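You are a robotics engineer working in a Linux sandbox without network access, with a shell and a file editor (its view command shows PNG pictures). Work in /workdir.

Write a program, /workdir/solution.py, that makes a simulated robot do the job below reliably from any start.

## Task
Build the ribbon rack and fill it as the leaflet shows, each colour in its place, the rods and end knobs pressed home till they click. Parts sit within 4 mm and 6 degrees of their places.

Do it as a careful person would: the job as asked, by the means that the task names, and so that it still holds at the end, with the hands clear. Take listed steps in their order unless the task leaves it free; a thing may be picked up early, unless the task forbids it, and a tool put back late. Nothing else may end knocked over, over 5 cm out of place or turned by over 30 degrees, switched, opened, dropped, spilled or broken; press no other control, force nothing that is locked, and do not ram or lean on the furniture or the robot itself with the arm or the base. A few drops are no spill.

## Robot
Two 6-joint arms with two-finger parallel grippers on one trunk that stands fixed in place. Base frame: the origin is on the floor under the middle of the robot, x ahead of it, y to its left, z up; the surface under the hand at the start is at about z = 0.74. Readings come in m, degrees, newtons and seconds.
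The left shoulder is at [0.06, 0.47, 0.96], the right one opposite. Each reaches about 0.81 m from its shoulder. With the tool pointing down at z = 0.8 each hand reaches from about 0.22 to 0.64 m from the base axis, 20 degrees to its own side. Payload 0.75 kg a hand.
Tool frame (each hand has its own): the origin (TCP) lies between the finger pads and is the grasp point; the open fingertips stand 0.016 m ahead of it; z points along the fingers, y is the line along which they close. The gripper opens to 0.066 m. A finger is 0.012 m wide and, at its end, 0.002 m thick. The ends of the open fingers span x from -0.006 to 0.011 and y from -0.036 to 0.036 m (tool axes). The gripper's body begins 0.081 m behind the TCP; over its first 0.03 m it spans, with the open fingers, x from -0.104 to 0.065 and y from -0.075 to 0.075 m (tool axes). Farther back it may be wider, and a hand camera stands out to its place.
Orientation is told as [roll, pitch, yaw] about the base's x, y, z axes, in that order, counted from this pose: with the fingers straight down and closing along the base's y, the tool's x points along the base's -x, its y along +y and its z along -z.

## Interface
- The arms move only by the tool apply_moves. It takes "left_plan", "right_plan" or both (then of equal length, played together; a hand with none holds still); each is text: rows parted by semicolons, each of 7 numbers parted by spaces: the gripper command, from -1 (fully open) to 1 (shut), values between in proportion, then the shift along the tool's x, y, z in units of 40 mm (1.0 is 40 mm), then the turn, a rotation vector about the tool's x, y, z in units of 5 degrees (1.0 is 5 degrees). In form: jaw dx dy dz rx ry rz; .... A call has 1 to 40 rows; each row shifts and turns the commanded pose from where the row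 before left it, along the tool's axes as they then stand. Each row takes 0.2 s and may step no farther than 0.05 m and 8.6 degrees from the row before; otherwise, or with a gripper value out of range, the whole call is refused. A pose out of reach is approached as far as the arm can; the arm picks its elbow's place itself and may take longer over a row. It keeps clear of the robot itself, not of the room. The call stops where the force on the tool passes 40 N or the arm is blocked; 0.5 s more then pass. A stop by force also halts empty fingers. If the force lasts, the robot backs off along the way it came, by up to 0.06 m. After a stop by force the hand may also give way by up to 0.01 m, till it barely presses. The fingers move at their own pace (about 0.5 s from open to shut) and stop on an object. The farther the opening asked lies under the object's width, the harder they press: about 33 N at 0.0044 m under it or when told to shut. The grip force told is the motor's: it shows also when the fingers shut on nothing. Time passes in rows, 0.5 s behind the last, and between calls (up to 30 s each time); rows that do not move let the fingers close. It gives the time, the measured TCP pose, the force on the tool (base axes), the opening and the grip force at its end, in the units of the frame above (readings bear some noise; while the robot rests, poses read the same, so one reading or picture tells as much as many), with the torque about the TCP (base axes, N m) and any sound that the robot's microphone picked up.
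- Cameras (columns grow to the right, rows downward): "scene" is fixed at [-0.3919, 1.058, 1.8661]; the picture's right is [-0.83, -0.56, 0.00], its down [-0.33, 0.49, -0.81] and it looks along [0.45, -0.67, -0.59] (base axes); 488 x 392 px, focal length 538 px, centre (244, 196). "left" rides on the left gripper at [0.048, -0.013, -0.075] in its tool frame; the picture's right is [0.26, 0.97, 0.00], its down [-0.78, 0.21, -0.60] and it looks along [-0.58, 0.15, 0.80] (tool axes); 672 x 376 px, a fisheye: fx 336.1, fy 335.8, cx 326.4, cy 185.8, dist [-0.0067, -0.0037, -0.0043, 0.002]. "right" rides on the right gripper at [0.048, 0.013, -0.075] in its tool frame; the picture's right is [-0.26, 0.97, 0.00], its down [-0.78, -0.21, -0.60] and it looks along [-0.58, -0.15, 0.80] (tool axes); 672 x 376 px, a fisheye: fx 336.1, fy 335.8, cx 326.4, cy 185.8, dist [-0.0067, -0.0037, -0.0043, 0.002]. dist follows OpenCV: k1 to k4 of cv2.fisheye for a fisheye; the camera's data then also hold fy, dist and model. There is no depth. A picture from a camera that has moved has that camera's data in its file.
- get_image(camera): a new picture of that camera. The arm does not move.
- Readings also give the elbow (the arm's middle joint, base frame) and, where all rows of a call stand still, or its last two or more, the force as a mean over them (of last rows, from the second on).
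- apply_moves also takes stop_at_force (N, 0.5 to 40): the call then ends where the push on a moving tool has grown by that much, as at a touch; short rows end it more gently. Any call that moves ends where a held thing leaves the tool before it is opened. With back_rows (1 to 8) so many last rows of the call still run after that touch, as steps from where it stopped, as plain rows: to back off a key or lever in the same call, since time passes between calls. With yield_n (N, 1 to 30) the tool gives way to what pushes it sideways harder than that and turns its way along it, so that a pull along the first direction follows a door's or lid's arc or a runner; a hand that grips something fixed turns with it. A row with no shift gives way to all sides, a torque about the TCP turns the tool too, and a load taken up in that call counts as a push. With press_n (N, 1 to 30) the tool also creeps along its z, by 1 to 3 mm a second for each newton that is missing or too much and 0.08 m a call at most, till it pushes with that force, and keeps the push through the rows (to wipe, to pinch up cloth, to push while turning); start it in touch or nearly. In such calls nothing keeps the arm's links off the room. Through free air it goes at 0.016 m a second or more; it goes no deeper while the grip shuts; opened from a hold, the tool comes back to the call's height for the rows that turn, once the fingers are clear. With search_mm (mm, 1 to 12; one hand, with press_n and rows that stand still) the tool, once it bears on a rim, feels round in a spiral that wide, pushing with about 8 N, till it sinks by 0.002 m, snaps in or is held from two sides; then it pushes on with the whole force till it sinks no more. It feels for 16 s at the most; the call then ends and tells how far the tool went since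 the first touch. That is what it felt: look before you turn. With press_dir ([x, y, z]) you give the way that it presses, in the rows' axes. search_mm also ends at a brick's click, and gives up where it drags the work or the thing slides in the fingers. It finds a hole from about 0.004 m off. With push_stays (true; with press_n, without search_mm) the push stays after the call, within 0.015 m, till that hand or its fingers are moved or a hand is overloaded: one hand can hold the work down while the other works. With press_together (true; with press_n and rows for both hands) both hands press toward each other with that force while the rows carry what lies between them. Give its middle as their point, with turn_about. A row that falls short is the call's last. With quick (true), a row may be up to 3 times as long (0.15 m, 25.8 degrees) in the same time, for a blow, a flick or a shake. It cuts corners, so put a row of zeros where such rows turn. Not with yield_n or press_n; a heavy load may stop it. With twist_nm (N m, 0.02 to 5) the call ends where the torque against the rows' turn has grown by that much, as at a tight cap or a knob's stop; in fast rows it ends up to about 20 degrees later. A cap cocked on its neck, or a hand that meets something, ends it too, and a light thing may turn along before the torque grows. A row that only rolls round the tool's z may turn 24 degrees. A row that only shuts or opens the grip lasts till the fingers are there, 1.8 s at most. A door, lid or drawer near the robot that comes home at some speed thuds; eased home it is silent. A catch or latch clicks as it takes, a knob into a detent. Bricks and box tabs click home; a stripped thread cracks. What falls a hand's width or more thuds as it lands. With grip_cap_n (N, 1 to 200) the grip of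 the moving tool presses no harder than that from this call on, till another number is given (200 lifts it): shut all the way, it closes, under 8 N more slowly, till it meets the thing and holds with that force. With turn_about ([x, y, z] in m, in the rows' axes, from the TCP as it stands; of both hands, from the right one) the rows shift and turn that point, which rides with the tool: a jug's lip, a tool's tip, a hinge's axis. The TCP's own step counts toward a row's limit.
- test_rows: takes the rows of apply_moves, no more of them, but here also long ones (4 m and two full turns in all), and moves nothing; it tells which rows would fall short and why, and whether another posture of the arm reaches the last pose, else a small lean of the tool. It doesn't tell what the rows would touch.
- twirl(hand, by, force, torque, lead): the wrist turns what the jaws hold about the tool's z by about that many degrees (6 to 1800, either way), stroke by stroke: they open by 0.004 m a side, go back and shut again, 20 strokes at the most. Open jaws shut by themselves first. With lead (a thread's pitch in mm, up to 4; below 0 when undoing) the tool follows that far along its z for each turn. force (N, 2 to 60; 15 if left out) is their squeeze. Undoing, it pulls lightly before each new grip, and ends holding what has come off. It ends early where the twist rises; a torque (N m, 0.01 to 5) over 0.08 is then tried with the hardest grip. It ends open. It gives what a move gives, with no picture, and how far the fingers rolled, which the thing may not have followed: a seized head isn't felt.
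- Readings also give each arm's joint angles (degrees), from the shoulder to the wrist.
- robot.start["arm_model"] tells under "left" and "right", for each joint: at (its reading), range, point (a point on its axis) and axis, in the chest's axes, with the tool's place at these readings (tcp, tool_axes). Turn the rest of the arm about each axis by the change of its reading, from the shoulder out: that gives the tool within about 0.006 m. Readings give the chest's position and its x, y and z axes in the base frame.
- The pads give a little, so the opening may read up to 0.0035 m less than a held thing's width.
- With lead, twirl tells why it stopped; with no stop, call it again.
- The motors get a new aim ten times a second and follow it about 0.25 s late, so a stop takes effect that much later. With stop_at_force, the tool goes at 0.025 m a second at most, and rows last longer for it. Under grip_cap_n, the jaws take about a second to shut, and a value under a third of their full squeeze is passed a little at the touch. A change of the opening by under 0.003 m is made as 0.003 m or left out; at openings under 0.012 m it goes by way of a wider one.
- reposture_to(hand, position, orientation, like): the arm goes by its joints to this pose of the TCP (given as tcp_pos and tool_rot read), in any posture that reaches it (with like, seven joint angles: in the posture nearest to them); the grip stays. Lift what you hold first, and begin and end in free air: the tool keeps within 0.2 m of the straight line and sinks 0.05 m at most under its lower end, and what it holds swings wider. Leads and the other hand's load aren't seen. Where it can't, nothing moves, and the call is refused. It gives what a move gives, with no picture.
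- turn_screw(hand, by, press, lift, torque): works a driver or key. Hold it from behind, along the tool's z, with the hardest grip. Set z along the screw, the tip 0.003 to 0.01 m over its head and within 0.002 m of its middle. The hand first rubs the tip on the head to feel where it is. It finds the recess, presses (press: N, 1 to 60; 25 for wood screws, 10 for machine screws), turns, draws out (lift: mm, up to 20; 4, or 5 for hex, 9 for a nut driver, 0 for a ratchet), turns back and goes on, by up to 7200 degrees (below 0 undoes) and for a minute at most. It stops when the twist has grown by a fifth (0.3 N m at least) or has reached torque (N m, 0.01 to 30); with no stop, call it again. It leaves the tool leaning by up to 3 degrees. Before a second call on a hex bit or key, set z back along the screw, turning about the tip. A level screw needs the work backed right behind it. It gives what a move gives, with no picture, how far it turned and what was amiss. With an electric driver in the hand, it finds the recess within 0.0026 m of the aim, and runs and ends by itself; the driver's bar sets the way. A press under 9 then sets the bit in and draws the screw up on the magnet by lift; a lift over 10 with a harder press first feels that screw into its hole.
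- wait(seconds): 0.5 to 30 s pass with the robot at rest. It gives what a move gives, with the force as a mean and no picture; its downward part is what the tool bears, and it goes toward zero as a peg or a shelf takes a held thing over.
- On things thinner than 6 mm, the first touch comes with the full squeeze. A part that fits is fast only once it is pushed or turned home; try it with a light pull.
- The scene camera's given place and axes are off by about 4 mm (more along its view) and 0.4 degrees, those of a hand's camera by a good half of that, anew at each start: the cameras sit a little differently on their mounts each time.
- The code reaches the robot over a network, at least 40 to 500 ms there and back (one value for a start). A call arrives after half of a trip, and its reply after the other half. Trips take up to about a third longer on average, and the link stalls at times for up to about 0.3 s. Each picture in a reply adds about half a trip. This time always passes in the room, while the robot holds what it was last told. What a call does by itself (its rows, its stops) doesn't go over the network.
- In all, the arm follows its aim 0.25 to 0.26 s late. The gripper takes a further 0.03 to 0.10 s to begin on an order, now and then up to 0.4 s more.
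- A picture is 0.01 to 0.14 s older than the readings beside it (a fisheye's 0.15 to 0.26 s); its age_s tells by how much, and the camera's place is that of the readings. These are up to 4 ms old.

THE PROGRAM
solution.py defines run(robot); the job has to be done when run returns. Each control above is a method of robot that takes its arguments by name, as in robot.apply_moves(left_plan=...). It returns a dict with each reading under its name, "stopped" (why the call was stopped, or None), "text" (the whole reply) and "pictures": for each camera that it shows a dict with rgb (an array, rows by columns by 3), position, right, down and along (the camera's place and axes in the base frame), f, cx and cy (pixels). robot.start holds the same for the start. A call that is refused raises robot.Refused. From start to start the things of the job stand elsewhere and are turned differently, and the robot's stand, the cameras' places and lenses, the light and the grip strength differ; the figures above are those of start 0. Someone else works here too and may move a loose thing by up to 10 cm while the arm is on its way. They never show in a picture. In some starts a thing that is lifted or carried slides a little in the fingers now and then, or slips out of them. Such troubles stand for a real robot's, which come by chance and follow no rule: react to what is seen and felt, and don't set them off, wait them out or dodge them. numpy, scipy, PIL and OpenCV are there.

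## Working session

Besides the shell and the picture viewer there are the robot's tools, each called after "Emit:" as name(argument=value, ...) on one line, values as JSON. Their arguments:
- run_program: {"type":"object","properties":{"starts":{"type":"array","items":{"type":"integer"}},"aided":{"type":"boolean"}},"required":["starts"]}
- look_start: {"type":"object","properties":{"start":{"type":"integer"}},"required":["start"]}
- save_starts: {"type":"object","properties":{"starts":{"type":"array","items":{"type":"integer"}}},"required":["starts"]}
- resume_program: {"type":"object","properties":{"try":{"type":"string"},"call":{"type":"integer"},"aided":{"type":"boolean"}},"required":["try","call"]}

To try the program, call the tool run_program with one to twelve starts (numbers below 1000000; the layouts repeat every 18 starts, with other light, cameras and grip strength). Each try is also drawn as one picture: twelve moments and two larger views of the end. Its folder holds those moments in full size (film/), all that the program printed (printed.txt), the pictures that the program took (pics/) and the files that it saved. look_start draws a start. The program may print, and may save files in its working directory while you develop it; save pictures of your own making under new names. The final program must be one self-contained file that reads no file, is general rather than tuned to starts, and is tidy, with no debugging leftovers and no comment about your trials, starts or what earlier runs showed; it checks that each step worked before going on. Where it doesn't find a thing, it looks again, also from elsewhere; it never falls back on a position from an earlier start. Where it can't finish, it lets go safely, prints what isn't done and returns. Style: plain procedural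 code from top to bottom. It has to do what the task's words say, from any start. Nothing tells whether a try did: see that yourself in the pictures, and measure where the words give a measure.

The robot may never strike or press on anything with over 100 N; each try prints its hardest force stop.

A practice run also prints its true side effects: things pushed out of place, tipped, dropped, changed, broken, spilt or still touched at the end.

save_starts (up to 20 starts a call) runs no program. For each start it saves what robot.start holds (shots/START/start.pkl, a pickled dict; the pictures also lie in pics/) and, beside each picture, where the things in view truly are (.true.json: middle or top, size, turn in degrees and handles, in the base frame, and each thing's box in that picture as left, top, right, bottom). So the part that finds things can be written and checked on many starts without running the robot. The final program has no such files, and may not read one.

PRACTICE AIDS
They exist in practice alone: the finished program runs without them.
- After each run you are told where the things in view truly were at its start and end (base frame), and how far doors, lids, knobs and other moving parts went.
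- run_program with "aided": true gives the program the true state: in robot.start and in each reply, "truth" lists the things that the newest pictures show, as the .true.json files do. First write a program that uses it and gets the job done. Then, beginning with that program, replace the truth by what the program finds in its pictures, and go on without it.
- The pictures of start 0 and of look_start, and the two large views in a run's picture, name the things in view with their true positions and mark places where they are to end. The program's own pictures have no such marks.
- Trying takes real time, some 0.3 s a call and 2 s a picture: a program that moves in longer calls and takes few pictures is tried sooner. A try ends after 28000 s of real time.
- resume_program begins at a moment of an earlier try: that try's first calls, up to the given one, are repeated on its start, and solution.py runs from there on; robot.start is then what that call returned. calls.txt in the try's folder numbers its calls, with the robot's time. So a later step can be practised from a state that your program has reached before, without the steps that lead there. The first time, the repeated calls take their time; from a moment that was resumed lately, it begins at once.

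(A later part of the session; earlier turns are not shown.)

Emit:
run_program(starts=[329,332])

```text
start 329: the program ran to its end; ended at 1116 s after 625 calls; force stops 0; side effects: none; picture: runs/037_start329/film.png
truly, at the start (base frame, m): rack base middle [0.389, -0.001, 0.754], turned -169.0 degrees; rack upright middle [0.416, 0.42, 0.828], turned 0.0 degrees; ribbon spool middle [0.417, -0.286, 0.774], turned 3.0 degrees; ribbon spool middle [0.518, -0.338, 0.774], turned 3.0 degrees; ribbon spool middle [0.319, -0.29, 0.774], turned 3.0 degrees; ribbon spool middle [0.513, -0.226, 0.774], turned 3.0 degrees; ribbon spool middle [0.422, -0.398, 0.774], turned 3.0 degrees; ribbon spool middle [0.322, -0.346, 0.774], turned 3.0 degrees; ribbon spool middle [0.515, -0.282, 0.774], turned 3.0 degrees; ribbon spool middle [0.324, -0.402, 0.774], turned 3.0 degrees; ribbon spool middle [0.415, -0.23, 0.774], turned 3.0 degrees; ribbon spool middle [0.52, -0.393, 0.774], turned 3.0 degrees; ribbon spool middle [0.317, -0.234, 0.774], turned 3.0 degrees; ribbon spool middle [0.42, -0.342, 0.774], turned 3.0 degrees; guide bar middle [0.261, 0.222, 0.763], turned 72.0 degrees; long rod middle [0.536, 0.306, 0.762], turned 0.0 degrees
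truly, at the end (base frame, m): rack base middle [0.378, -0.039, 0.754], turned -98.0 degrees; rack upright middle [0.404, 0.032, 0.828], turned -8.0 degrees; ribbon spool middle [0.329, 0.016, 0.807], turned 171.0 degrees; ribbon spool middle [0.326, -0.002, 0.807], turned -9.0 degrees; ribbon spool middle [0.324, -0.019, 0.807], turned 171.0 degrees; ribbon spool middle [0.321, -0.038, 0.807], turned 172.0 degrees; ribbon spool middle [0.318, -0.056, 0.806], turned 172.0 degrees; ribbon spool middle [0.399, 0.003, 0.842], turned 172.0 degrees; ribbon spool middle [0.391, -0.05, 0.842], turned 172.0 degrees; ribbon spool middle [0.395, -0.033, 0.842], turned -9.0 degrees; ribbon spool middle [0.396, -0.015, 0.842], turned -8.0 degrees; ribbon spool middle [0.466, -0.042, 0.877], turned -8.0 degrees; ribbon spool middle [0.468, -0.024, 0.877], turned 172.0 degrees; ribbon spool middle [0.47, -0.006, 0.877], turned -8.0 degrees; guide bar middle [0.273, -0.034, 0.776], turned 82.0 degrees; end knob middle [0.315, -0.077, 0.808], turned -9.0 degrees
spool 10: the spool 10 does not lie in the fingers as it did
Not done: spool 10
calls 625 real 2388

start 332: the program ran to its end; ended at 1307 s after 612 calls; force stops 0; side effects: none; picture: runs/037_start332/film.png
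truly, at the start (base frame, m): rack base middle [0.461, -0.036, 0.754], turned -73.0 degrees; rack upright middle [0.457, 0.393, 0.828], turned -12.0 degrees; ribbon spool middle [0.449, -0.323, 0.774], turned 5.0 degrees; ribbon spool middle [0.552, -0.37, 0.774], turned 5.0 degrees; ribbon spool middle [0.352, -0.333, 0.774], turned 5.0 degrees; ribbon spool middle [0.542, -0.258, 0.774], turned 5.0 degrees; ribbon spool middle [0.46, -0.435, 0.774], turned 5.0 degrees; ribbon spool middle [0.357, -0.388, 0.774], turned 5.0 degrees; ribbon spool middle [0.547, -0.314, 0.774], turned 5.0 degrees; ribbon spool middle [0.363, -0.444, 0.774], turned 5.0 degrees; ribbon spool middle [0.444, -0.268, 0.774], turned 5.0 degrees; ribbon spool middle [0.558, -0.426, 0.774], turned 5.0 degrees; ribbon spool middle [0.347, -0.277, 0.774], turned 5.0 degrees; ribbon spool middle [0.455, -0.379, 0.774], turned 5.0 degrees; guide bar middle [0.303, 0.325, 0.763], turned 54.0 degrees; long rod middle [0.55, 0.257, 0.762], turned -12.0 degrees
truly, at the end (base frame, m): rack base middle [0.416, -0.043, 0.754], turned -95.0 degrees; rack upright middle [0.437, 0.029, 0.828], turned -5.0 degrees; ribbon spool middle [0.362, 0.009, 0.807], turned 174.0 degrees; ribbon spool middle [0.362, -0.009, 0.807], turned 174.0 degrees; ribbon spool middle [0.359, -0.027, 0.807], turned -5.0 degrees; ribbon spool middle [0.358, -0.045, 0.807], turned -6.0 degrees; ribbon spool middle [0.356, -0.063, 0.806], turned -5.0 degrees; ribbon spool middle [0.435, 0.001, 0.842], turned 175.0 degrees; ribbon spool middle [0.429, -0.053, 0.841], turned 175.0 degrees; ribbon spool middle [0.431, -0.035, 0.842], turned -6.0 degrees; ribbon spool middle [0.433, -0.017, 0.842], turned 174.0 degrees;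 ribbon spool middle [0.503, -0.042, 0.877], turned 175.0 degrees; ribbon spool middle [0.504, -0.023, 0.877], turned 175.0 degrees; ribbon spool middle [0.506, -0.005, 0.877], turned -5.0 degrees; guide bar middle [0.31, -0.043, 0.776], turned 85.0 degrees; end knob middle [0.355, -0.084, 0.808], turned 166.0 degrees
The rack is built and filled.
calls 612 real 2659
```

```bash
cd /workdir/w; sed -n '/step right spool 10/,/done spool 10/p' ../runs/037_start329/log.txt | sed -E 's/ (mat|tray|bar|knob[123]|s[1-35-9]|s1[12]):[0-9]+\/[0-9.]+//g; s/ err \[[^]]*\]//' | cut -c1-170 | head -48; grep -A3 inspect ../runs/037_start329/log.txt | grep -o "'spool 10[^)]*)"; tail -2 ../runs/037_start329/log.txt | cut -c1-100
```

```text
step right spool 10 merit 0.91 G [   0.    2.    1. -121.  121.   13.] q [ 17.  39.  88.  15.  50. -84.]
  #349 r t633 n11 at [ 512. -302.  839.] F [1.6, 1.2, 2.8] gap 65.3 g 0.1
  #350 r see base:57/0.91 up:20/0.75 s4:32/0.84 s10:100/0.97
  #351 r t635 n3 at [ 509. -295.  799.] F [1.6, 0.0, 2.1] gap 65.3 g 0.0
  #352 r see base:43/0.88 up:12/0.67 s4:11/0.91 s10:124/0.91
  #353 r t637 n3 at [ 510. -288.  775.] F [-5.9, -1.8, 2.0] gap 65.3 g 0.1
  #354 r t639 n0 at [ 511. -287.  775.] err  F [-7.9, -2.4, 2.9] gap 53.5 g 31.3
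  #355 r t641 n4 at [ 512. -288.  814.] F [1.5, 1.2, -1.8] gap 53.5 g 30.7
== held spool 10 call 355
  #356 r t647 n26 at [ 382. -124.  844.] F [-0.9, -1.5, -3.8] gap 53.5 g 30.8
  #357 r see base:63/1.00 rod1:7/0.67 s10:101/0.88
  #358 r t649 n4 at [386. -94. 844.] F [-4.7, -7.6, -0.4] gap 53.5 g 30.8
  #359 r see base:24/0.96 rod2:30/0.88 s4:27/1.00 s10:91/0.82
   lined up spool 10 [0. 0. 0.] [-0.2  0.1  0.1 -0.3  0.2 -0.2] hold [   2.5    0.    -0.1 -117.9 -115.5    1.3]
  #360 r t653 n9 at [390. -69. 842.] F [-4.8, -9.6, -0.3] gap 53.5 g 30.9
  #361 r see f-1:49/0.84 base:21/1.00 rod3:11/1.00 s4:22/0.77 s10:34/0.53
  #362 r t661 n7 at [ 384. -102.  839.] F [6.4, 8.2, -0.8] gap 53.5 g 30.9
TROUBLE spool 10 the spool 10 does not lie in the fingers as it did
  #363 r t666 n17 at [ 300. -359. 1030.] F [4.9, 1.9, 1.7] gap 53.5 g 31.1
  #364 l t668 n8 at [ 294.   88. 1012.] F [-3.9, 5.6, -2.7] gap 66.1 g 0.1
  #365 l see base:129/0.76 up:94/0.94 rod2:3/0.29 rod3:22/0.72 s4:18/1.00
  #366 l t670 n2 at [338.  79. 971.] F [-3.2, 4.9, -1.6] gap 66.1 g 0.2
  #367 l see base:148/1.00 up:87/0.94 rod3:32/0.91 s4:21/1.00
step right spool 10 merit 1 G [ -0.  -2.   0. 118. 116.  -1.] q [ 26. -24. 121.  -1.  74.   6.]
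== held spool 10 call 367
  #368 l t676 n8 at [ 303.  359. 1030.] F [3.1, -2.3, 0.1] gap 66.1 g 0.1
  #369 r t681 n16 at [ 384. -122.  839.] F [-5.7, -7.2, 0.4] gap 53.5 g 30.1
  #370 r see base:62/0.98 rod1:6/0.78 rod2:7/0.90 s10:100/0.86
  #371 r t683 n3 at [388. -95. 841.] F [-6.4, -7.3, -0.9] gap 53.5 g 30.6
  #372 r see base:29/0.97 rod2:34/0.94 s4:25/1.00 s10:87/0.83
   lined up spool 10 [0. 0. 0.] [ 0.8 -1.2 -3.1  0.5  0.2 -0.3] hold [   2.5    0.    -0.3 -121.6 -121.1   12. ]
  #373 r t686 n9 at [392. -69. 844.] F [-6.8, -9.9, -0.5] gap 53.5 g 30.9
  #374 r see base:21/1.00 s4:23/0.61 s10:32/0.91
   entered spool 10 8 12.9 [ 0.5 -6.5 -1.5  8.2 -1.1 -1. ]
  #375 r t697 n3 at [392. -62. 845.] F [-7.9, -9.7, -0.9] gap 53.5 g 30.4
   seated spool 10 [ 0.2  0.7 -1.1 -0.1  0.1  0.1]
  #376 r t699 n0 at [392. -62. 845.] err  F [-4.0, -6.4, 0.2] gap 64.4 g 0.1
  #377 r t700 n4 at [387. -58. 903.] F [-1.3, -2.1, -0.8] gap 64.4 g 0.1
  #378 r see base:100/0.80 rod3:47/0.93 s4:35/0.94 s10:40/0.97
   placed spool 10 40/0.97 [ 0.4 -3.1 -1.9  2.1  0.   0.4] base [377.6 -47.2 768.1   0.   -0.1  -8.5]
== done spool 10 call 378
'spool 10': array([52., 25.])
  #625 l t1116 n8 at [ 299.  361. 1028.] err [-0.8  0.6 -1.8 -0.1 -0.2 -0.3] F [5.3, -2.6, 1.3] gap 
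== end call 625
```

```bash
cd /workdir; ls; ls w; wc -l w/p*.py; ls runs | tail -20
```

```text
bak
pics
runs
shots
solution.py
start0
w
a.png
b.png
ba.py
ba7.pkl
build.py
c.png
cal1.py
cal2.py
crop.py
dev.py
e2.py
e3.py
e4.py
ed.py
fing.py
full.py
geo.py
harness.py
j.py
j2.py
k.py
k2.py
k3.py
kin.py
lay.py
mont.py
mounts.pkl
off.py
ov.py
p1_geom.py
p2_shapes.py
p3_filter.py
p4_find.py
p5_move.py
p6_plan.py
p7_grasp.py
p8_job.py
p9_main.py
plot.py
sh.py
show.py
t1.py
t10.py
t11.py
t12.py
t13.py
t14.py
t15.py
t16.py
t17.py
t18.py
t19.py
t2.py
t20.py
t21.py
t22.py
t3.py
t4.py
t5.py
t6.py
t7.py
t8.py
t9.py
vis0.py
x1.py
x10.py
x11.py
x12.py
x13.py
x2.py
x3.py
x4.py
x5.py
x6.py
x7.py
x8.py
x9.py
z.py
   148 w/p1_geom.py
   194 w/p2_shapes.py
   537 w/p3_filter.py
   328 w/p4_find.py
   205 w/p5_move.py
   166 w/p6_plan.py
   187 w/p7_grasp.py
   251 w/p8_job.py
   436 w/p9_main.py
    13 w/plot.py
  2465 total
033_start309
033_start310
033_start311
033_start314
034_start311
035_start304
036_start324
036_start325
036_start326
036_start327
036_start328
036_start329
036_start330
036_start331
036_start332
036_start333
036_start334
036_start335
037_start329
037_start332
```

```bash
cd /workdir/w; cat p9_main.py
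```

```text
# ---------------------------------------------------------------- picking parts up

places = {}      # for each part, in the leaflet's order: what it goes on, its pose there, the way in, how many mm it goes in


def list_places():
    places.clear()
    places["upright"] = "base", shift(SLOT_X, SLOT_Y, 0.5), -Z, TENON
    for rod, (x, z) in zip(RODS, ROD_HOLES):
        places[rod] = "upright", shift(x, -UPRIGHT_HALF, z), Y, PEG
    for rod, end, colours in zip(RODS, ROD_ENDS, LEAFLET):
        for k, colour in enumerate(colours):
            name = next(name for name in SPOOLS if things[name]["shape"]["colour"] == colour and name not in places)
            face = COLLAR + 2 + SPOOL_WIDTH * k
            places[name] = rod, shift(0, -face - SPOOL_WIDTH / 2, 0), Y, end - face
    for rod, end, knob in zip(RODS, ROD_ENDS, KNOBS):
        places[knob] = rod, shift(0, -end, 0), Y, KNOB_HALF
    places["bar"] = "base", shift(BAR_X, BAR_Y, BAR_SHOULDER), -Z, BAR_FOOT - BAR_SHOULDER


def place_of(name, out=0, aside=(0, 0, 0)):
    """A part's place in the room, some mm out along its way in."""
    parent, seat, way, _ = places[name]
    return where(parent) @ seat @ shift(*(aside - way * out))


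def short_by(name):
    """How many mm a part still has to go in."""
    return -(inverse(place_of(name)) @ where(name))[:3, 3] @ places[name][2] / MM


def aim_at(hand, name, out, aside=(0, 0, 0)):
    return place_of(name, out, aside) @ on(name, hand)


def check_hold(hands, name, also=()):
    """Lets some hands look how a part lies in the fingers."""
    unsettle(name, 1.5, 1.5)
    marks = follow([snap(hand) for hand in hands], [name, *also])
    if not seen(marks, name, 0.55, 8):
        raise Trouble(f"the {name} does not lie in the fingers as it did")
    return marks


def let_go(hand, back=50):
    arms[hand]["weight"] = 0
    grip(hand, min(OPEN, arms[hand]["gap"] + RELEASE + MM), 2)
    move(hand, where(hand) @ shift(0, 0, -back), 15)


def close_in(hand, name, way, counted):
    """From before a grasp: looks, moves in, shuts the fingers and lets the part ride on the hand."""
    G, planned, giver = way["grasp"], where(name), [OTHER[hand]] * (held_by(OTHER[hand]) == name)
    for back in (24, 0):
        for loose in giver + [root(name)]:
            unsettle(loose, 1.5, 0.5)
        view = snap(hand)
        found = seen(follow([view], giver + [name]), name, 0.75 if giver else 0.6, 8)
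        if found and name in KNOBS:
            tell_ends(view, name)
        distance, angle = apart(planned, where(name))
        if not found or distance > 0.02 or angle > 15:
            raise Trouble(f"the {name} is not where it was")
        move(hand, where(name) @ G @ shift(0, 0, -back), 20 if back else 10)
    grip(hand, 0, 4)
    if abs(arms[hand]["gap"] - way["width"] + MM) > 3 * MM:
        grip(hand, way["opening"])
        move(hand, where(hand) @ shift(0, 0, -50), 15)
        raise Trouble(f"the {name} is not between the fingers")
    unsettle(root(name), 1.5, 0.5)
    off = to_twist(on(hand, name) @ G) * [1, 0, 1, 0, 1, 0]
    A = adjoint(counted)
    put(name, hand, from_twist(off) @ inverse(counted), A @ spread([1, 0.15, 1], [0.4, 1.5, 0.4]) @ A.T)
    arms[hand]["weight"] = 2.5 * (name == "upright")


def on_its_way(name):
    """Whether a part sits on its rod or in its hole, be it short of its place."""
    _, _, way, depth = places[name]
    aside = np.cross((inverse(place_of(name)) @ where(name))[:3, 3], way)
    return np.linalg.norm(aside) < 12 * MM and -12 < short_by(name) < depth + 5


def drawn_out(hand, name):
    """The tool's pose at which the part that it holds is clear of its rod or hole."""
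    _, _, way, depth = places[name]
    return moved(where(hand), -place_of(name)[:3, :3] @ way * (depth + 14 - short_by(name)) * MM)


def lift(hand, name):
    """Lifts a part that has just been gripped, or draws it off its rod or out of its hole. Leaves it if it is caught."""
    here = where(hand)
    goal = drawn_out(hand, name) if on_its_way(name) else raised(hand, here, here[2, 3] + 0.04)
    move(hand, goal, 5 if on_its_way(name) else 12, free=False)
    if apart(where(hand), goal)[0] > 9 * MM:
        move(hand, here, 12, free=False)
        hand_over(name, None)
        let_go(hand)
        raise Trouble(f"the {name} is caught")


def take(hand, name, way, counted, meet):
    """One step of a plan: a hand takes a part from where it lies, or from the other hand at a meeting pose."""
    other, before = OTHER[hand], way["grasp"] @ shift(0, 0, -65)
    log("step", hand, name, "merit", round(way["merit"], 2), "G", tw(way["grasp"]).round(), "q", joints_for(hand, (where(name) if meet is None else meet) @ way["grasp"]).round())
    if things[name]["parent"] == hand:
        put(name, hand, inverse(counted), adjoint(counted) @ spread(1, 1) @ adjoint(counted).T)
    elif meet is None:
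        clear_way(hand, where(name) @ way["grasp"])
        travel({hand: where(name) @ before}, {hand: way["opening"]})
        close_in(hand, name, way, counted)
        lift(hand, name)
    else:
        travel({hand: meet @ before}, {hand: way["opening"]})
        travel({other: meet @ on(name, other)})
        check_hold([other], name)
        close_in(hand, name, way, counted)
        let_go(other)


def put_down(hand, poses):
    """Sets what a hand holds on the table, at the first of some poses or else as it is held."""
    name = held_by(hand)
    if poses:
        T = poses[0] @ on(name, hand)
    else:
        around, points = obstacles(hand), hand_points(hand, arms[hand]["gap"], True)
        spots = [world["middle"] + [x, y, 0] for x in np.arange(-0.13, 0.14, 0.04) for y in np.arange(-0.52, 0.53, 0.04)]
        poses = [tool_pose(spot, bearing(hand, spot), 15) for spot in spots]
        poses = [moved(T, Z * (TABLE - apply(T, points)[:, 2].min())) for T in poses]
        T = max(poses, key=lambda T: min(clearance(apply(T, points), around, 0.05, 0), ease(hand, T) / 600))
    clear_way(hand, T)
    travel({hand: moved(T, Z * 0.03)})
    move(hand, moved(T, -Z * MM), 5, free=False)
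    hand_over(name, None)
    loosen(name, spread(2, 3))
    let_go(hand)


def fetch(name, hands):
    """Gets a part into one of these hands, held so that it can be put in its place. Gives that hand. A knob
    that is held by the wrong end stays so when it is passed over, so it is laid down and taken anew."""
    goals = [place_of(name), place_of(name, places[name][3] + 35)]
    for _ in range(5):
        steps, ready = plan_carry(name, goals, hands)
        holder = things[name]["parent"]
        if not ready and name in KNOBS and holder in HANDS:
            rest = next((T for T in resting_poses(holder)[:10] if plan_carry(name, goals, hands, T)[1]), None)
            if rest is not None:
                put_down(holder, [rest])
                locate(name)
                continue
        if not steps:
            break
        for hand, way, counted, meet in steps:
            take(hand, name, way, counted, meet)
        if ready:
            return hand
        check_hold([hand], name)
    if things[name]["parent"] in HANDS:
        put_down(things[name]["parent"], resting_poses(things[name]["parent"]))
    raise Trouble(f"there is no way to hold the {name} for its place")


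# ---------------------------------------------------------------- putting parts in

NUDGES = [(0, 0), (0, 0), (-1.2, 0), (0, -1.2), (0, 1.2), (1.2, 0)]
PRESSED = RODS + KNOBS


def look_at_rack(hand, name="base"):
    unsettle("base", 1.5, 0.5)
    marks = look(hand, [name])
    if agreement(marks, "base")[1] < 0.65:
        raise Trouble("the rack is not where it was")
    return marks


def post_watcher(hand, name):
    """Brings the other hand to where it sees a held part's place from the side."""
    parent, seat, _, depth = places[name]
    other, tools = OTHER[hand], [aim_at(hand, name, out) for out in (0, depth + 35, depth + 70)]
    spot, distance, azimuth = place_of(name)[:3, 3], 0.2, 0
    if parent == "base":
        spot, distance, azimuth = apply(where("base"), seat[:3, 3] * [1, 1, 0]), 0.25, 75 * SIDE[other]
    T = plan_gaze(other, spot, distance, heading(where("base")) + azimuth, 55, tools)
    clear_way(other, T)
    travel({other: T}, {other: OPEN})
    look_at_rack(other)


def watch(hand, name):
    """Looks at a held part and at the rack; both hands do, unless it is a spool."""
    unsettle("base", 1, 0.3)
    if name != "upright":
        relax("upright", places["upright"][1], 0.75, spread([0.3, 0.3, 0.2], [0.8, 0.1, 0.25]))
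    parent = places[name][0]
    if parent in RODS:
        relax(parent, places[parent][1], 0.75, spread([0.15, 0.3, 0.15], [0.6, 0, 0.6]))
    if agreement(check_hold([hand] if name in SPOOLS else [OTHER[hand], hand], name, ["base"]), "base")[1] < 0.65:
        raise Trouble("the rack is not where it was")


def line_up(hand, name, out, aside):
    for _ in range(4):
        move(hand, aim_at(hand, name, out, aside), 10)
        watch(hand, name)
        distance, angle = apart(where(hand), aim_at(hand, name, out, aside))
        if distance < 3.5 * MM and angle < 2.5:
            return
    raise Trouble(f"the {name} does not line up with its place")


def yielding(hand, name):
    """The arm gives more in some directions than in others. Gives how far aside a hand has to aim, for each mm
    that it aims ahead, to push a part straight in."""
    T, way = place_of(name), places[name][2]
    J = joint_twists(hand, joints_for(hand, aim_at(hand, name, 0)))
    J = T[:3, :3].T @ (J[:3] - skew(T[:3, 3]) @ J[3:])
    give = J @ (way @ J / STIFFNESS)
    return give / (give @ way) - way


def wiggle(hand, name):
    """Works a part that has caught some mm further in, by a straight push with small circles."""
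    aside = yielding(hand, name)
    aside *= min(4, 3.5 / np.linalg.norm(aside))
    circles = [turn(places[name][2], angle) @ unit(aside) * 1.5 for angle in range(0, 720, 60)]
    drive({hand: [aim_at(hand, name, short_by(name) - 4, aside + off) for off in circles + [0, -aside / 3]]}, free=False)
    watch(hand, name)
    log("   wiggled", name, aside.round(1), tw(inverse(place_of(name)) @ where(name)).round(1))


def enter(hand, name):
    """Brings a held part past the rim at which it could catch. A close fit is aimed a little to the side from
    which the part slides toward its hole when it touches."""
    _, _, way, depth = places[name]
    rim = depth - TIP * (name in SPOOLS)
    for u, v in NUDGES:
        aside = u * X + v * np.cross(X, way) + (name not in SPOOLS) * unit(yielding(hand, name))
        line_up(hand, name, depth + 7, aside)
        log("   lined up", name, aside.round(1), tw(inverse(place_of(name, depth + 7, aside)) @ where(name)).round(1), "hold", tw(on(hand, name)).round(1))
        for deep, enough in ((8, 4),) if name in SPOOLS else ((4.5, 1.5), (8.5, 4.5)):
            move(hand, aim_at(hand, name, rim - deep, aside * (deep < 8.5)), 3, free=False)
            watch(hand, name)
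            log("   entered", name, deep, round(rim - short_by(name), 1), tw(inverse(place_of(name)) @ where(name)).round(1))
            if short_by(name) > rim - enough - 1:
                wiggle(hand, name)
            if short_by(name) > rim - enough:
                break
        else:
            return
        move(hand, drawn_out(hand, name), 5, free=False)
    raise Trouble(f"the {name} catches at its place")


def brace_at(off):
    return where("upright") @ shift(0, off, 0) @ world["brace"]


def steady(name, G):
    """Sets the left hand's shut fingertips behind the upright, in line with a part that the right hand will
    press with its tool at G."""
    parent, seat = places[name][:2]
    world["brace"] = plan_brace((seat if parent == "upright" else places[parent][1])[:3, 3], place_of(name) @ G)
    log("   brace", tw(world["brace"]).round())
    travel({"left": brace_at(30)}, {"left": 0})
    for off in (7, 1):
        look_at_rack("left")
        move("left", brace_at(off), 10, free=off > 1)


def press(name, G, most):
    """Presses a rod or a knob home against the left hand, harder and harder, till it clicks."""
    axis = where("upright")[:3, 1]
    try:
        for force in range(4, most + 1, 4):
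            if world["clicked"]:
                break
            push_with("left", -axis * (force + 4), apply(where("left"), [0.004, 0, 0.0157]))
            push_with("right", axis * force, place_of(name)[:3, 3])
            drive({"left": [brace_at(0)], "right": [place_of(name) @ G]}, free=False)
            log("   push", force, "short", tw(inverse(place_of(name)) @ where("right") @ inverse(G)).round(1))
    except Trouble as trouble:
        print(f"{name}: {trouble}")
    for hand in HANDS:
        push_with(hand)
    drive({"left": [brace_at(2)], "right": [where("right")]}, free=False)
    things[name]["fast"] = world["clicked"]


def shove(name):
    """Presses a knob that sits on its rod home with the right hand's shut fingertips."""
    ways = [style((0, -KNOB_HALF - 6, 0), 90, lean, 11, 0, 0, play=0) for lean in (35, 45, 55)]
    G = max(grasp_options("right", name, [place_of(name, -5)], ways), key=lambda way: way["merit"])["grasp"]
    world["clicked"] = False
    steady(name, G)
    travel({"right": place_of(name, 25) @ G}, {"right": 0})
    for out in (9, 3):
        look_at_rack("right")
        move("right", place_of(name, out) @ G, 8, free=out > 3)
    press(name, G, 32)
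    move("right", place_of(name, 25) @ G, 10, free=False)


def insert(name):
    """Takes a part to its place, puts it in and lets go."""
    parent, seat, _, depth = places[name]
    hand = fetch(name, HANDS if name == "upright" else ["right"])
    mark("held " + name)
    if name in SPOOLS:
        clear_way(hand, aim_at(hand, name, 0))
    else:
        post_watcher(hand, name)
    travel({hand: aim_at(hand, name, depth + 35)})
    watch(hand, name)
    world["clicked"] = False
    try:
        enter(hand, name)
        if name in PRESSED:
            steady(name, on(name, hand))
            press(name, on(name, hand), 32 if name in RODS else 12)
            if name in RODS and not things[name]["fast"]:
                raise Trouble(f"the {name} has not clicked")
        else:
            move(hand, aim_at(hand, name, -2.5 * (parent == "base")), 8 if name in SPOOLS else 4, free=False)
            if name not in SPOOLS:
                watch(hand, name)
            log("   seated", name, tw(inverse(place_of(name)) @ where(name)).round(1))
            if short_by(name) > (3 if name in SPOOLS else 1.5):
                wiggle(hand, name)
            if short_by(name) > 3 or not near_place(name, 6):
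                raise Trouble(f"the {name} stops short of its place")
    except Trouble:
        if held_by(hand) and short_by(name) < depth + 5:
            move(hand, drawn_out(hand, name), 5, free=False)
        raise
    if name in SPOOLS:
        put(name, parent, seat @ shift(0, 0, -1.8), spread([0.3, 1, 0.2], [1, 0, 1]))
    else:
        put(name, parent, seat, spread([0.3, 1, 0.3], 1) if name in PRESSED else spread(1, 1))
    let_go(hand)
    marks = look_at_rack(hand, name)
    log("   placed", name, "%d/%.2f" % support(marks.get(name, NO_MARKS)), tw(inverse(place_of(name)) @ where(name)).round(1), "base", tw(where("base")).round(1))
    if not seen(marks, name, 0.6, 8) or not in_place(name):
        raise Trouble(f"the {name} is not seen in its place")


def near_place(name, mm):
    T = inverse(place_of(name)) @ where(name)
    return np.linalg.norm(T[:3, 3]) < mm * MM and abs(T[1, 1]) > np.cos(6 * DEG)


def in_place(name):
    """Whether a part lies in its place, as far as is known."""
    return not lost(name) and root(name) == "base" and near_place(name, 4.5)


def done(name):
    return things[name].get("fast") if name in PRESSED else in_place(name)


def install(name):
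    for attempt in range(6):
        try:
            if attempt:
                for hand in HANDS:
                    make_room(hand)
                locate("base")
                if attempt > 1:
                    compare_arms(5)
                if things[name]["parent"] not in HANDS and not things[name].get("fast"):
                    locate(name, (-20, 0, 20)[attempt % 3])
            if not done(name) and not (name in KNOBS and in_place(name)):
                insert(name)
            if name in KNOBS and not done(name):
                shove(name)
            if not done(name):
                raise Trouble(f"the {name} has not clicked")
            mark("done " + name)
            return
        except Trouble as trouble:
            print(f"{name}: {trouble}")
            log("TROUBLE", name, trouble)
    raise Trouble(f"the {name} would not go in")


# ---------------------------------------------------------------- the job

def inspect():
    """Looks at the rack from both sides. Gives the parts that are not in their places."""
    counts = {name: np.zeros(2) for name in places}
    for hand, azimuth in (("right", 50), ("left", -40)):
        make_room(OTHER[hand])
        travel({hand: plan_gaze(hand, apply(where("base"), [0, 0.02, 0.05]), 0.3, azimuth, 45)}, {hand: OPEN})
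        for name, marks in look_at_rack(hand).items():
            points, share = support(marks)
            counts[name] = counts.get(name, 0) + np.array([points, points * share])
    log("   inspect", {name: counts[name].round() for name in places})
    return [name for name in places if not done(name) or counts[name][1] < 0.4 * counts[name][0] - 4]


def build():
    survey()
    list_places()
    mark("surveyed")
    place_base()
    mark("based")
    for name in places:
        install(name)


def run(robot):
    start_arms(robot)
    add_parts()
    job()


def job():
    try:
        build()
        wrong = inspect()
    except (Trouble, world["robot"].Refused) as trouble:
        print(f"Given up: {trouble}.")
        log("GIVEN UP", trouble)
        wrong = [name for name in places if not done(name)] or ["the rack"]
    for hand in HANDS:
        try:
            if held_by(hand):
                put_down(hand, resting_poses(hand))
            make_room(hand)
        except Trouble as trouble:
            print(f"{hand} hand: {trouble}")
    print("Not done: " + ", ".join(wrong) if wrong else "The rack is built and filled.")
```

```bash
cd /workdir/w; cat p8_job.py
```

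```text
# ---------------------------------------------------------------- looking round

def nearest_hand(point):
    """The hand that looks at a point best: an empty one, and the nearer."""
    return min(HANDS, key=lambda hand: np.linalg.norm(shoulder(hand) - point) + 0.3 * bool(held_by(hand)))


def view_of(point, distance, swung=0, hand=None):
    """Takes a picture of a point from above. Gives it unfitted."""
    hand = hand or nearest_hand(point)
    clear_way(hand, gaze(point, distance, bearing(hand, point) + swung, 35))
    T = plan_gaze(hand, point, distance, bearing(hand, point) + swung, 35)
    travel({hand: T}, {} if held_by(hand) else {hand: OPEN})
    return snap(hand)


def survey():
    """Finds the mat, the tray and the base, and reads the spools' colours."""
    spots = {"left": np.array([0.45, 0.26, TABLE]), "right": np.array([0.45, -0.38, TABLE])}
    for number, (azimuth, slant) in enumerate(((0, 27), (-25, 35), (25, 35), (0, 15), (-45, 40), (45, 40))):
        if number >= 3 and not lost("mat") and not lost("tray") and all(things[name]["sure"] for name in SPOOLS):
            break
        travel({hand: gaze(spots[hand], 0.42, azimuth, slant) for hand in HANDS})
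        for hand, name, middle in (("left", "mat", -0.1 * Y), ("right", "tray", 0 * Y)):
            view = snap(hand)
            if seen(follow([view], [name]), name, 0.7, 30) or find_holder(view, name, spots[hand] - middle, range(-30, 31, 5)):
                spots[hand] = apply(where(name), middle)
                if name == "tray":
                    read_colours(view)
    if lost("mat") or lost("tray"):
        raise Trouble("the mat or the tray is not in sight")
    world["middle"] = (apply(where("mat"), -0.0965 * Y) + where("tray")[:3, 3]) / 2
    put("stand", None, pose(None, world["middle"]), spread(0, 0))
    things["base"]["pose"] = pose(None, world["middle"])
    things["bar"]["pose"] = where("mat") @ shift(*BAR_HOME)
    locate("base")
    compare_arms()
    locate("bar")


def compare_arms(mm=0):
    """Lets both hands find the base, which tells how the arms stand to each other, be it some mm otherwise
    than reckoned."""
    for hand, name in (("left", "mat"), ("right", "tray")):
        at = arms[hand]["at"]
        world["cov"][at, at][10:13, 10:13] += np.eye(3) * (mm * MM) ** 2
        unsettle(name, mm, 0)
    for hand in sorted(HANDS, key=lambda hand: hand != nearest_hand(where("base")[:3, 3])):
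        for swung in (0, 25, -25):
            spot = where("base")[:3, 3]
            if find_holder(view_of(spot, 0.33, swung, hand), "base", spot, heading(where("base")) + np.arange(-10, 11, 5)):
                break


def recognise(views, name, spot):
    """Whether the first of some pictures shows a thing: where it was, in its holder that has been moved, or by itself."""
    view, carrier = views[0], root(name)
    follow([view], [name])
    if carrier in HOLDERS and (lost(name) or agreement(view["marks"], carrier)[1] < 0.7 or carrier not in view["marks"]):
        bare = carrier == "base" and family("base") == ["base"]
        yaws = range(0, 180, 6) if bare else heading(where(carrier)) + np.arange(-45, 46, 5)
        if not find_holder(view, carrier, spot + where(carrier)[:3, 3] - where(name)[:3, 3], yaws):
            return False
    if name in HOLDERS or (carrier in HOLDERS and seen(view["marks"], name, 0.7, 10)):
        return True
    found = find_loose(views, name, spot)
    if found and name in KNOBS:
        tell_ends(view, name)
    return found


def locate(name, aside=0):
    """Finds a thing: looks where it last was, from several sides, and then all over the table, till two pictures
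    agree on it. All views are swung aside by some degrees."""
    last = where(name)[:3, 3]
    last = np.array([np.clip(last[0], 0.3, 0.62), last[1], min(last[2], TABLE + 0.03)])
    others = sorted((world["middle"] + [x, y, 0] for x in (-0.08, 0.1) for y in (-0.5, -0.3, -0.1, 0.1, 0.3, 0.5)),
                    key=lambda spot: np.linalg.norm(spot - last))
    big = name in HOLDERS or name == "upright"
    for spot, swung in [(last, 0), (last, 40), (last, -40)] + [(spot, 0) for spot in others]:
        views = [view_of(spot, 0.38 if big else 0.3, swung + aside)]
        if not recognise(views, name, spot):
            continue
        for swung in (-30, 30, 0):
            T = where(name)
            view = view_of(T[:3, 3], 0.33 if big else 0.2, swung + aside)
            if recognise([view] + views, name, T[:3, 3]):
                distance, angle = apart(T, where(name))
                if distance < 0.02 and angle < 15:
                    return
                views.insert(0, view)
    raise Trouble(f"the {name} is not in sight")


# ---------------------------------------------------------------- placing the base
# The base is drawn over the table, till both arms reach all of the rack.

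BRIDGE = BASE_SIZE[1] - SLOT_Y - SLOT_HALF
DRAG, DRAG_RADIUS = 8.0, 0.09      # the base's friction in N, and its lever about the middle
PINCH_TWIST = 27                   # by so many degrees the fingers turn on the base before it turns with them


def rack_ease(B):
    """How easily the arms reach the farthest places of a rack whose base lies at B, and the nearest past the slab."""
    needs = [("left", [tool_pose((0.026, 0.075, 0.09), 0, lean) for lean in (15, 30, 45)])]
    for x, z in ((-0.058, 0.045), (0.087, 0.115)):
        needs.append(("left", [tool_pose((x, 0.097, z), yaw, lean) for yaw in (-60, -75, -90) for lean in (45, 55)]))
        needs.append(("right", [pose(turn(Y, -roll), (x, 0.046, z)) @ tool_pose((0, 0, 0), 90, 22) for roll in (0, 20, 40)]))
    nearest = apply(B, np.array([BAR_X, BAR_Y - BAR_LEGS, 0]) * MM)[0] / MM
    return min([nearest - 230] + [max(ease(hand, B @ T) for T in poses) for hand, poses in needs])


def level_pose(x, y, yaw):
    return pose(turn(Z, yaw), [x, y, TABLE + BASE_SIZE[2] * MM])


def slide_path(corners):
    """Poses of the base, close together, along a line through some (x, y, yaw)."""
    path = []
    for a, b in zip(corners, corners[1:]):
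        count = int(max(np.hypot(*np.subtract(b, a)[:2]) / 0.01, abs(b[2] - a[2]) / 5)) + 1
        path += [level_pose(*values) for values in np.linspace(a, b, count + 1)[1:]]
    return path


def plan_slide():
    """The way to a pose of the base at which the rack is in easy reach."""
    B, middle = where("base"), world["middle"]
    here = np.array([B[0, 3], B[1, 3], heading(B)])
    points = skin(things["base"]["shape"])
    points = points[(points[:, 2] < -0.015) & (abs(points[:, :2]) > [0.115, 0.105]).any(1)]
    around = obstacles("base", family("left") + family("right"))

    def room(T):
        return clearance(apply(moved(T, Z * 0.002), points), around, 0.02, 0)

    goals = [(x, y, yaw) for x in middle[0] + np.arange(-0.085, 0.021, 0.015) for y in middle[1] + np.arange(-0.07, 0.071, 0.01)
             for yaw in range(-20, 21, 10)]
    worths = [min(rack_ease(level_pose(*goal)), 32) - 40 * np.hypot(*(goal - here)[:2]) - abs(goal[2]) / 10
              - abs(wrap(goal[2] - here[2])) / 20 - 1500 * max(0, 0.014 - room(level_pose(*goal))) for goal in goals]
    goal = np.array(goals[int(np.argmax(worths))])
    if 60 < here[2] - goal[2] or here[2] - goal[2] < -130:
        here[2] = here[2] % 360
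    ways = [[here, goal]]
    ways += [[here, (x, y, here[2]), (x, y, goal[2]), goal] for x in middle[0] - np.array([0.03, 0.06])
             for y in middle[1] + np.arange(-0.03, 0.031, 0.01)]
    paths = [slide_path(corners) for corners in ways]
    return max(paths, key=lambda path: min(0.012, *map(room, path[2:] + path[-1:])) - len(path) * 2e-4)


def bridge_grips():
    """The ways to pinch the strip between the base's slot and its edge."""
    middle = (SLOT_Y + SLOT_HALF + BASE_SIZE[1]) / 2
    return [style((SLOT_X + x, middle, -8), yaw, lean, 8, BRIDGE, abs(lean - 25) / 100 + abs(x) / 150, play=7)
            for lean in (-20, 0, 15, 30, 45) for yaw in (0, 180) for x in (0, -25, 25)]


def drag_to(hand, goal):
    """Draws the base a short way, leading by the force and the torque that its friction takes."""
    B, G = where("base"), on("base", hand)
    twist = to_twist(inverse(B) @ goal)
    drag = unit([twist[0], twist[1], twist[5] * DRAG_RADIUS]) * DRAG
    push_with(hand, B[:3, :2] @ drag[:2], B[:3, 3], Z * drag[2] * DRAG_RADIUS)
    arms[hand]["weight"] = 2
    hand_over("base", hand)
    try:
        drive({hand: [T @ G for T in line(B, goal, 6, 2.5)]}, rest=1, free=False)
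    finally:
        push_with(hand)
        things["base"].update(parent=None, pose=where("base"))
    if not find_pinched(hand) or apart(where("base"), goal)[0] > 0.05:
        raise Trouble("the base has not followed the hand")
    log("   drag", tw(on("base", hand)).round(1), "short", tw(inverse(where("base")) @ goal).round(1), "base", tw(where("base")).round(1), "T", world["reply"][hand + "_wrist_torque"], "gap %.1f" % (arms[hand]["gap"] / MM))


def find_pinched(hand):
    """Looks how the base has turned between the fingers."""
    B, pinch = where("base"), on("base", hand)[:3, 3]
    turned = [B @ pose(turn(Z, angle), pinch) @ pose(None, -pinch) for angle in (0, -7, 7, -14, 14)]
    things["base"]["lost"] = True
    marks = try_poses([snap(hand)], "base", [level_pose(*T[:2, 3], heading(T)) for T in turned], level(3, 3, 0.5, 0.5))
    return seen(marks, "base", 0.65, 40)


def release_base(hand, way):
    """Turns the fingers square to the slot again, so that they cannot jam in it, and takes them out."""
    arms[hand]["weight"] = 0
    reset_aim(hand, arms[hand]["aim"], 1.5)
    for _ in range(3):
        G = pose(way["grasp"][:3, :3], on("base", hand)[:3, 3])
        drive({hand: line(where(hand), where("base") @ G, 6, 4)}, free=False)
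        if arms[hand]["gap"] < way["width"] + MM:
            break
        find_pinched(hand)
    log("   release", tw(on("base", hand)).round(1), "gap %.1f" % (arms[hand]["gap"] / MM))
    grip(hand, max(way["opening"], arms[hand]["gap"] + 4 * MM))
    move(hand, where(hand) @ shift(0, 0, -45), 8)
    put("base", None, level_pose(*where("base")[:2, 3], heading(where("base"))), spread([2, 2, 0.1], [0.05, 0.05, 1]))


def slide_base(path):
    """Draws the base along as much of a path as one hand can follow."""
    options, around = [], obstacles("base", family("left") + family("right"))
    yawed = np.cumsum([wrap(heading(B) - heading(A)) for A, B in zip([where("base")] + path, path)])
    for hand in HANDS:
        for way in bridge_grips():
            G, points = way["grasp"], hand_points(hand, way["opening"])
            tools = [B @ pose(turn(Z, np.clip(yaw, -PINCH_TWIST, PINCH_TWIST)) @ G[:3, :3], G[:3, 3]) for B, yaw in zip(path, yawed)]
            eases = np.minimum.accumulate([min(ease(hand, where("base") @ G @ shift(0, 0, -back)) for back in (0, 30))]
                                          + [min(ease(hand, T), ease(hand, B @ G)) for B, T in zip(path, tools)])
            count = 0
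            while count < len(path) and eases[count + 1] > 8 and clearance(apply(tools[count], points), around) > 4 * MM:
                count += 1
            options.append((count + min(eases[count], 20) / 5 - 4 * way["cost"], count, hand, way))
    _, count, hand, way = max(options, key=lambda option: option[0])
    if count < 1:
        raise Trouble("no hand reaches the base's slot")
    log("   slide", hand, count, "of", len(path), tw(way["grasp"]).round())
    make_room(OTHER[hand])
    travel({hand: raised(hand, where("base") @ way["grasp"], TABLE + 0.1)}, {hand: way["opening"]})
    for back in (28, 0):
        unsettle("base", 2, 1)
        marks = look(hand, ["base"])
        if not seen(marks, "base", 0.7, 30, [OUTLINE]) or not seen(marks, "base", 0.15, 30, [HOLLOW]):
            raise Trouble("the base is not where it was")
        move(hand, where("base") @ way["grasp"] @ shift(0, 0, -back), 15 if back else 6)
    try:
        grip(hand, 0, 4)
        if abs(arms[hand]["gap"] - way["width"] + MM) > 3 * MM:
            raise Trouble("the base is not between the fingers")
        for last in list(range(4, count - 1, 5)) + [count - 1]:
            drag_to(hand, path[last])
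    finally:
        release_base(hand, way)
    for name in HOLDERS:
        unsettle(name, 3, 1)
    look(hand, ["base"])


def place_base():
    for attempt in range(8):
        if rack_ease(where("base")) > (22 if attempt < 3 else 14) and abs(heading(where("base"))) < 30:
            return
        try:
            slide_base(plan_slide())
        except Trouble as trouble:
            print(f"base: {trouble}")
            locate("base")
    raise Trouble("the base would not come within reach")
```

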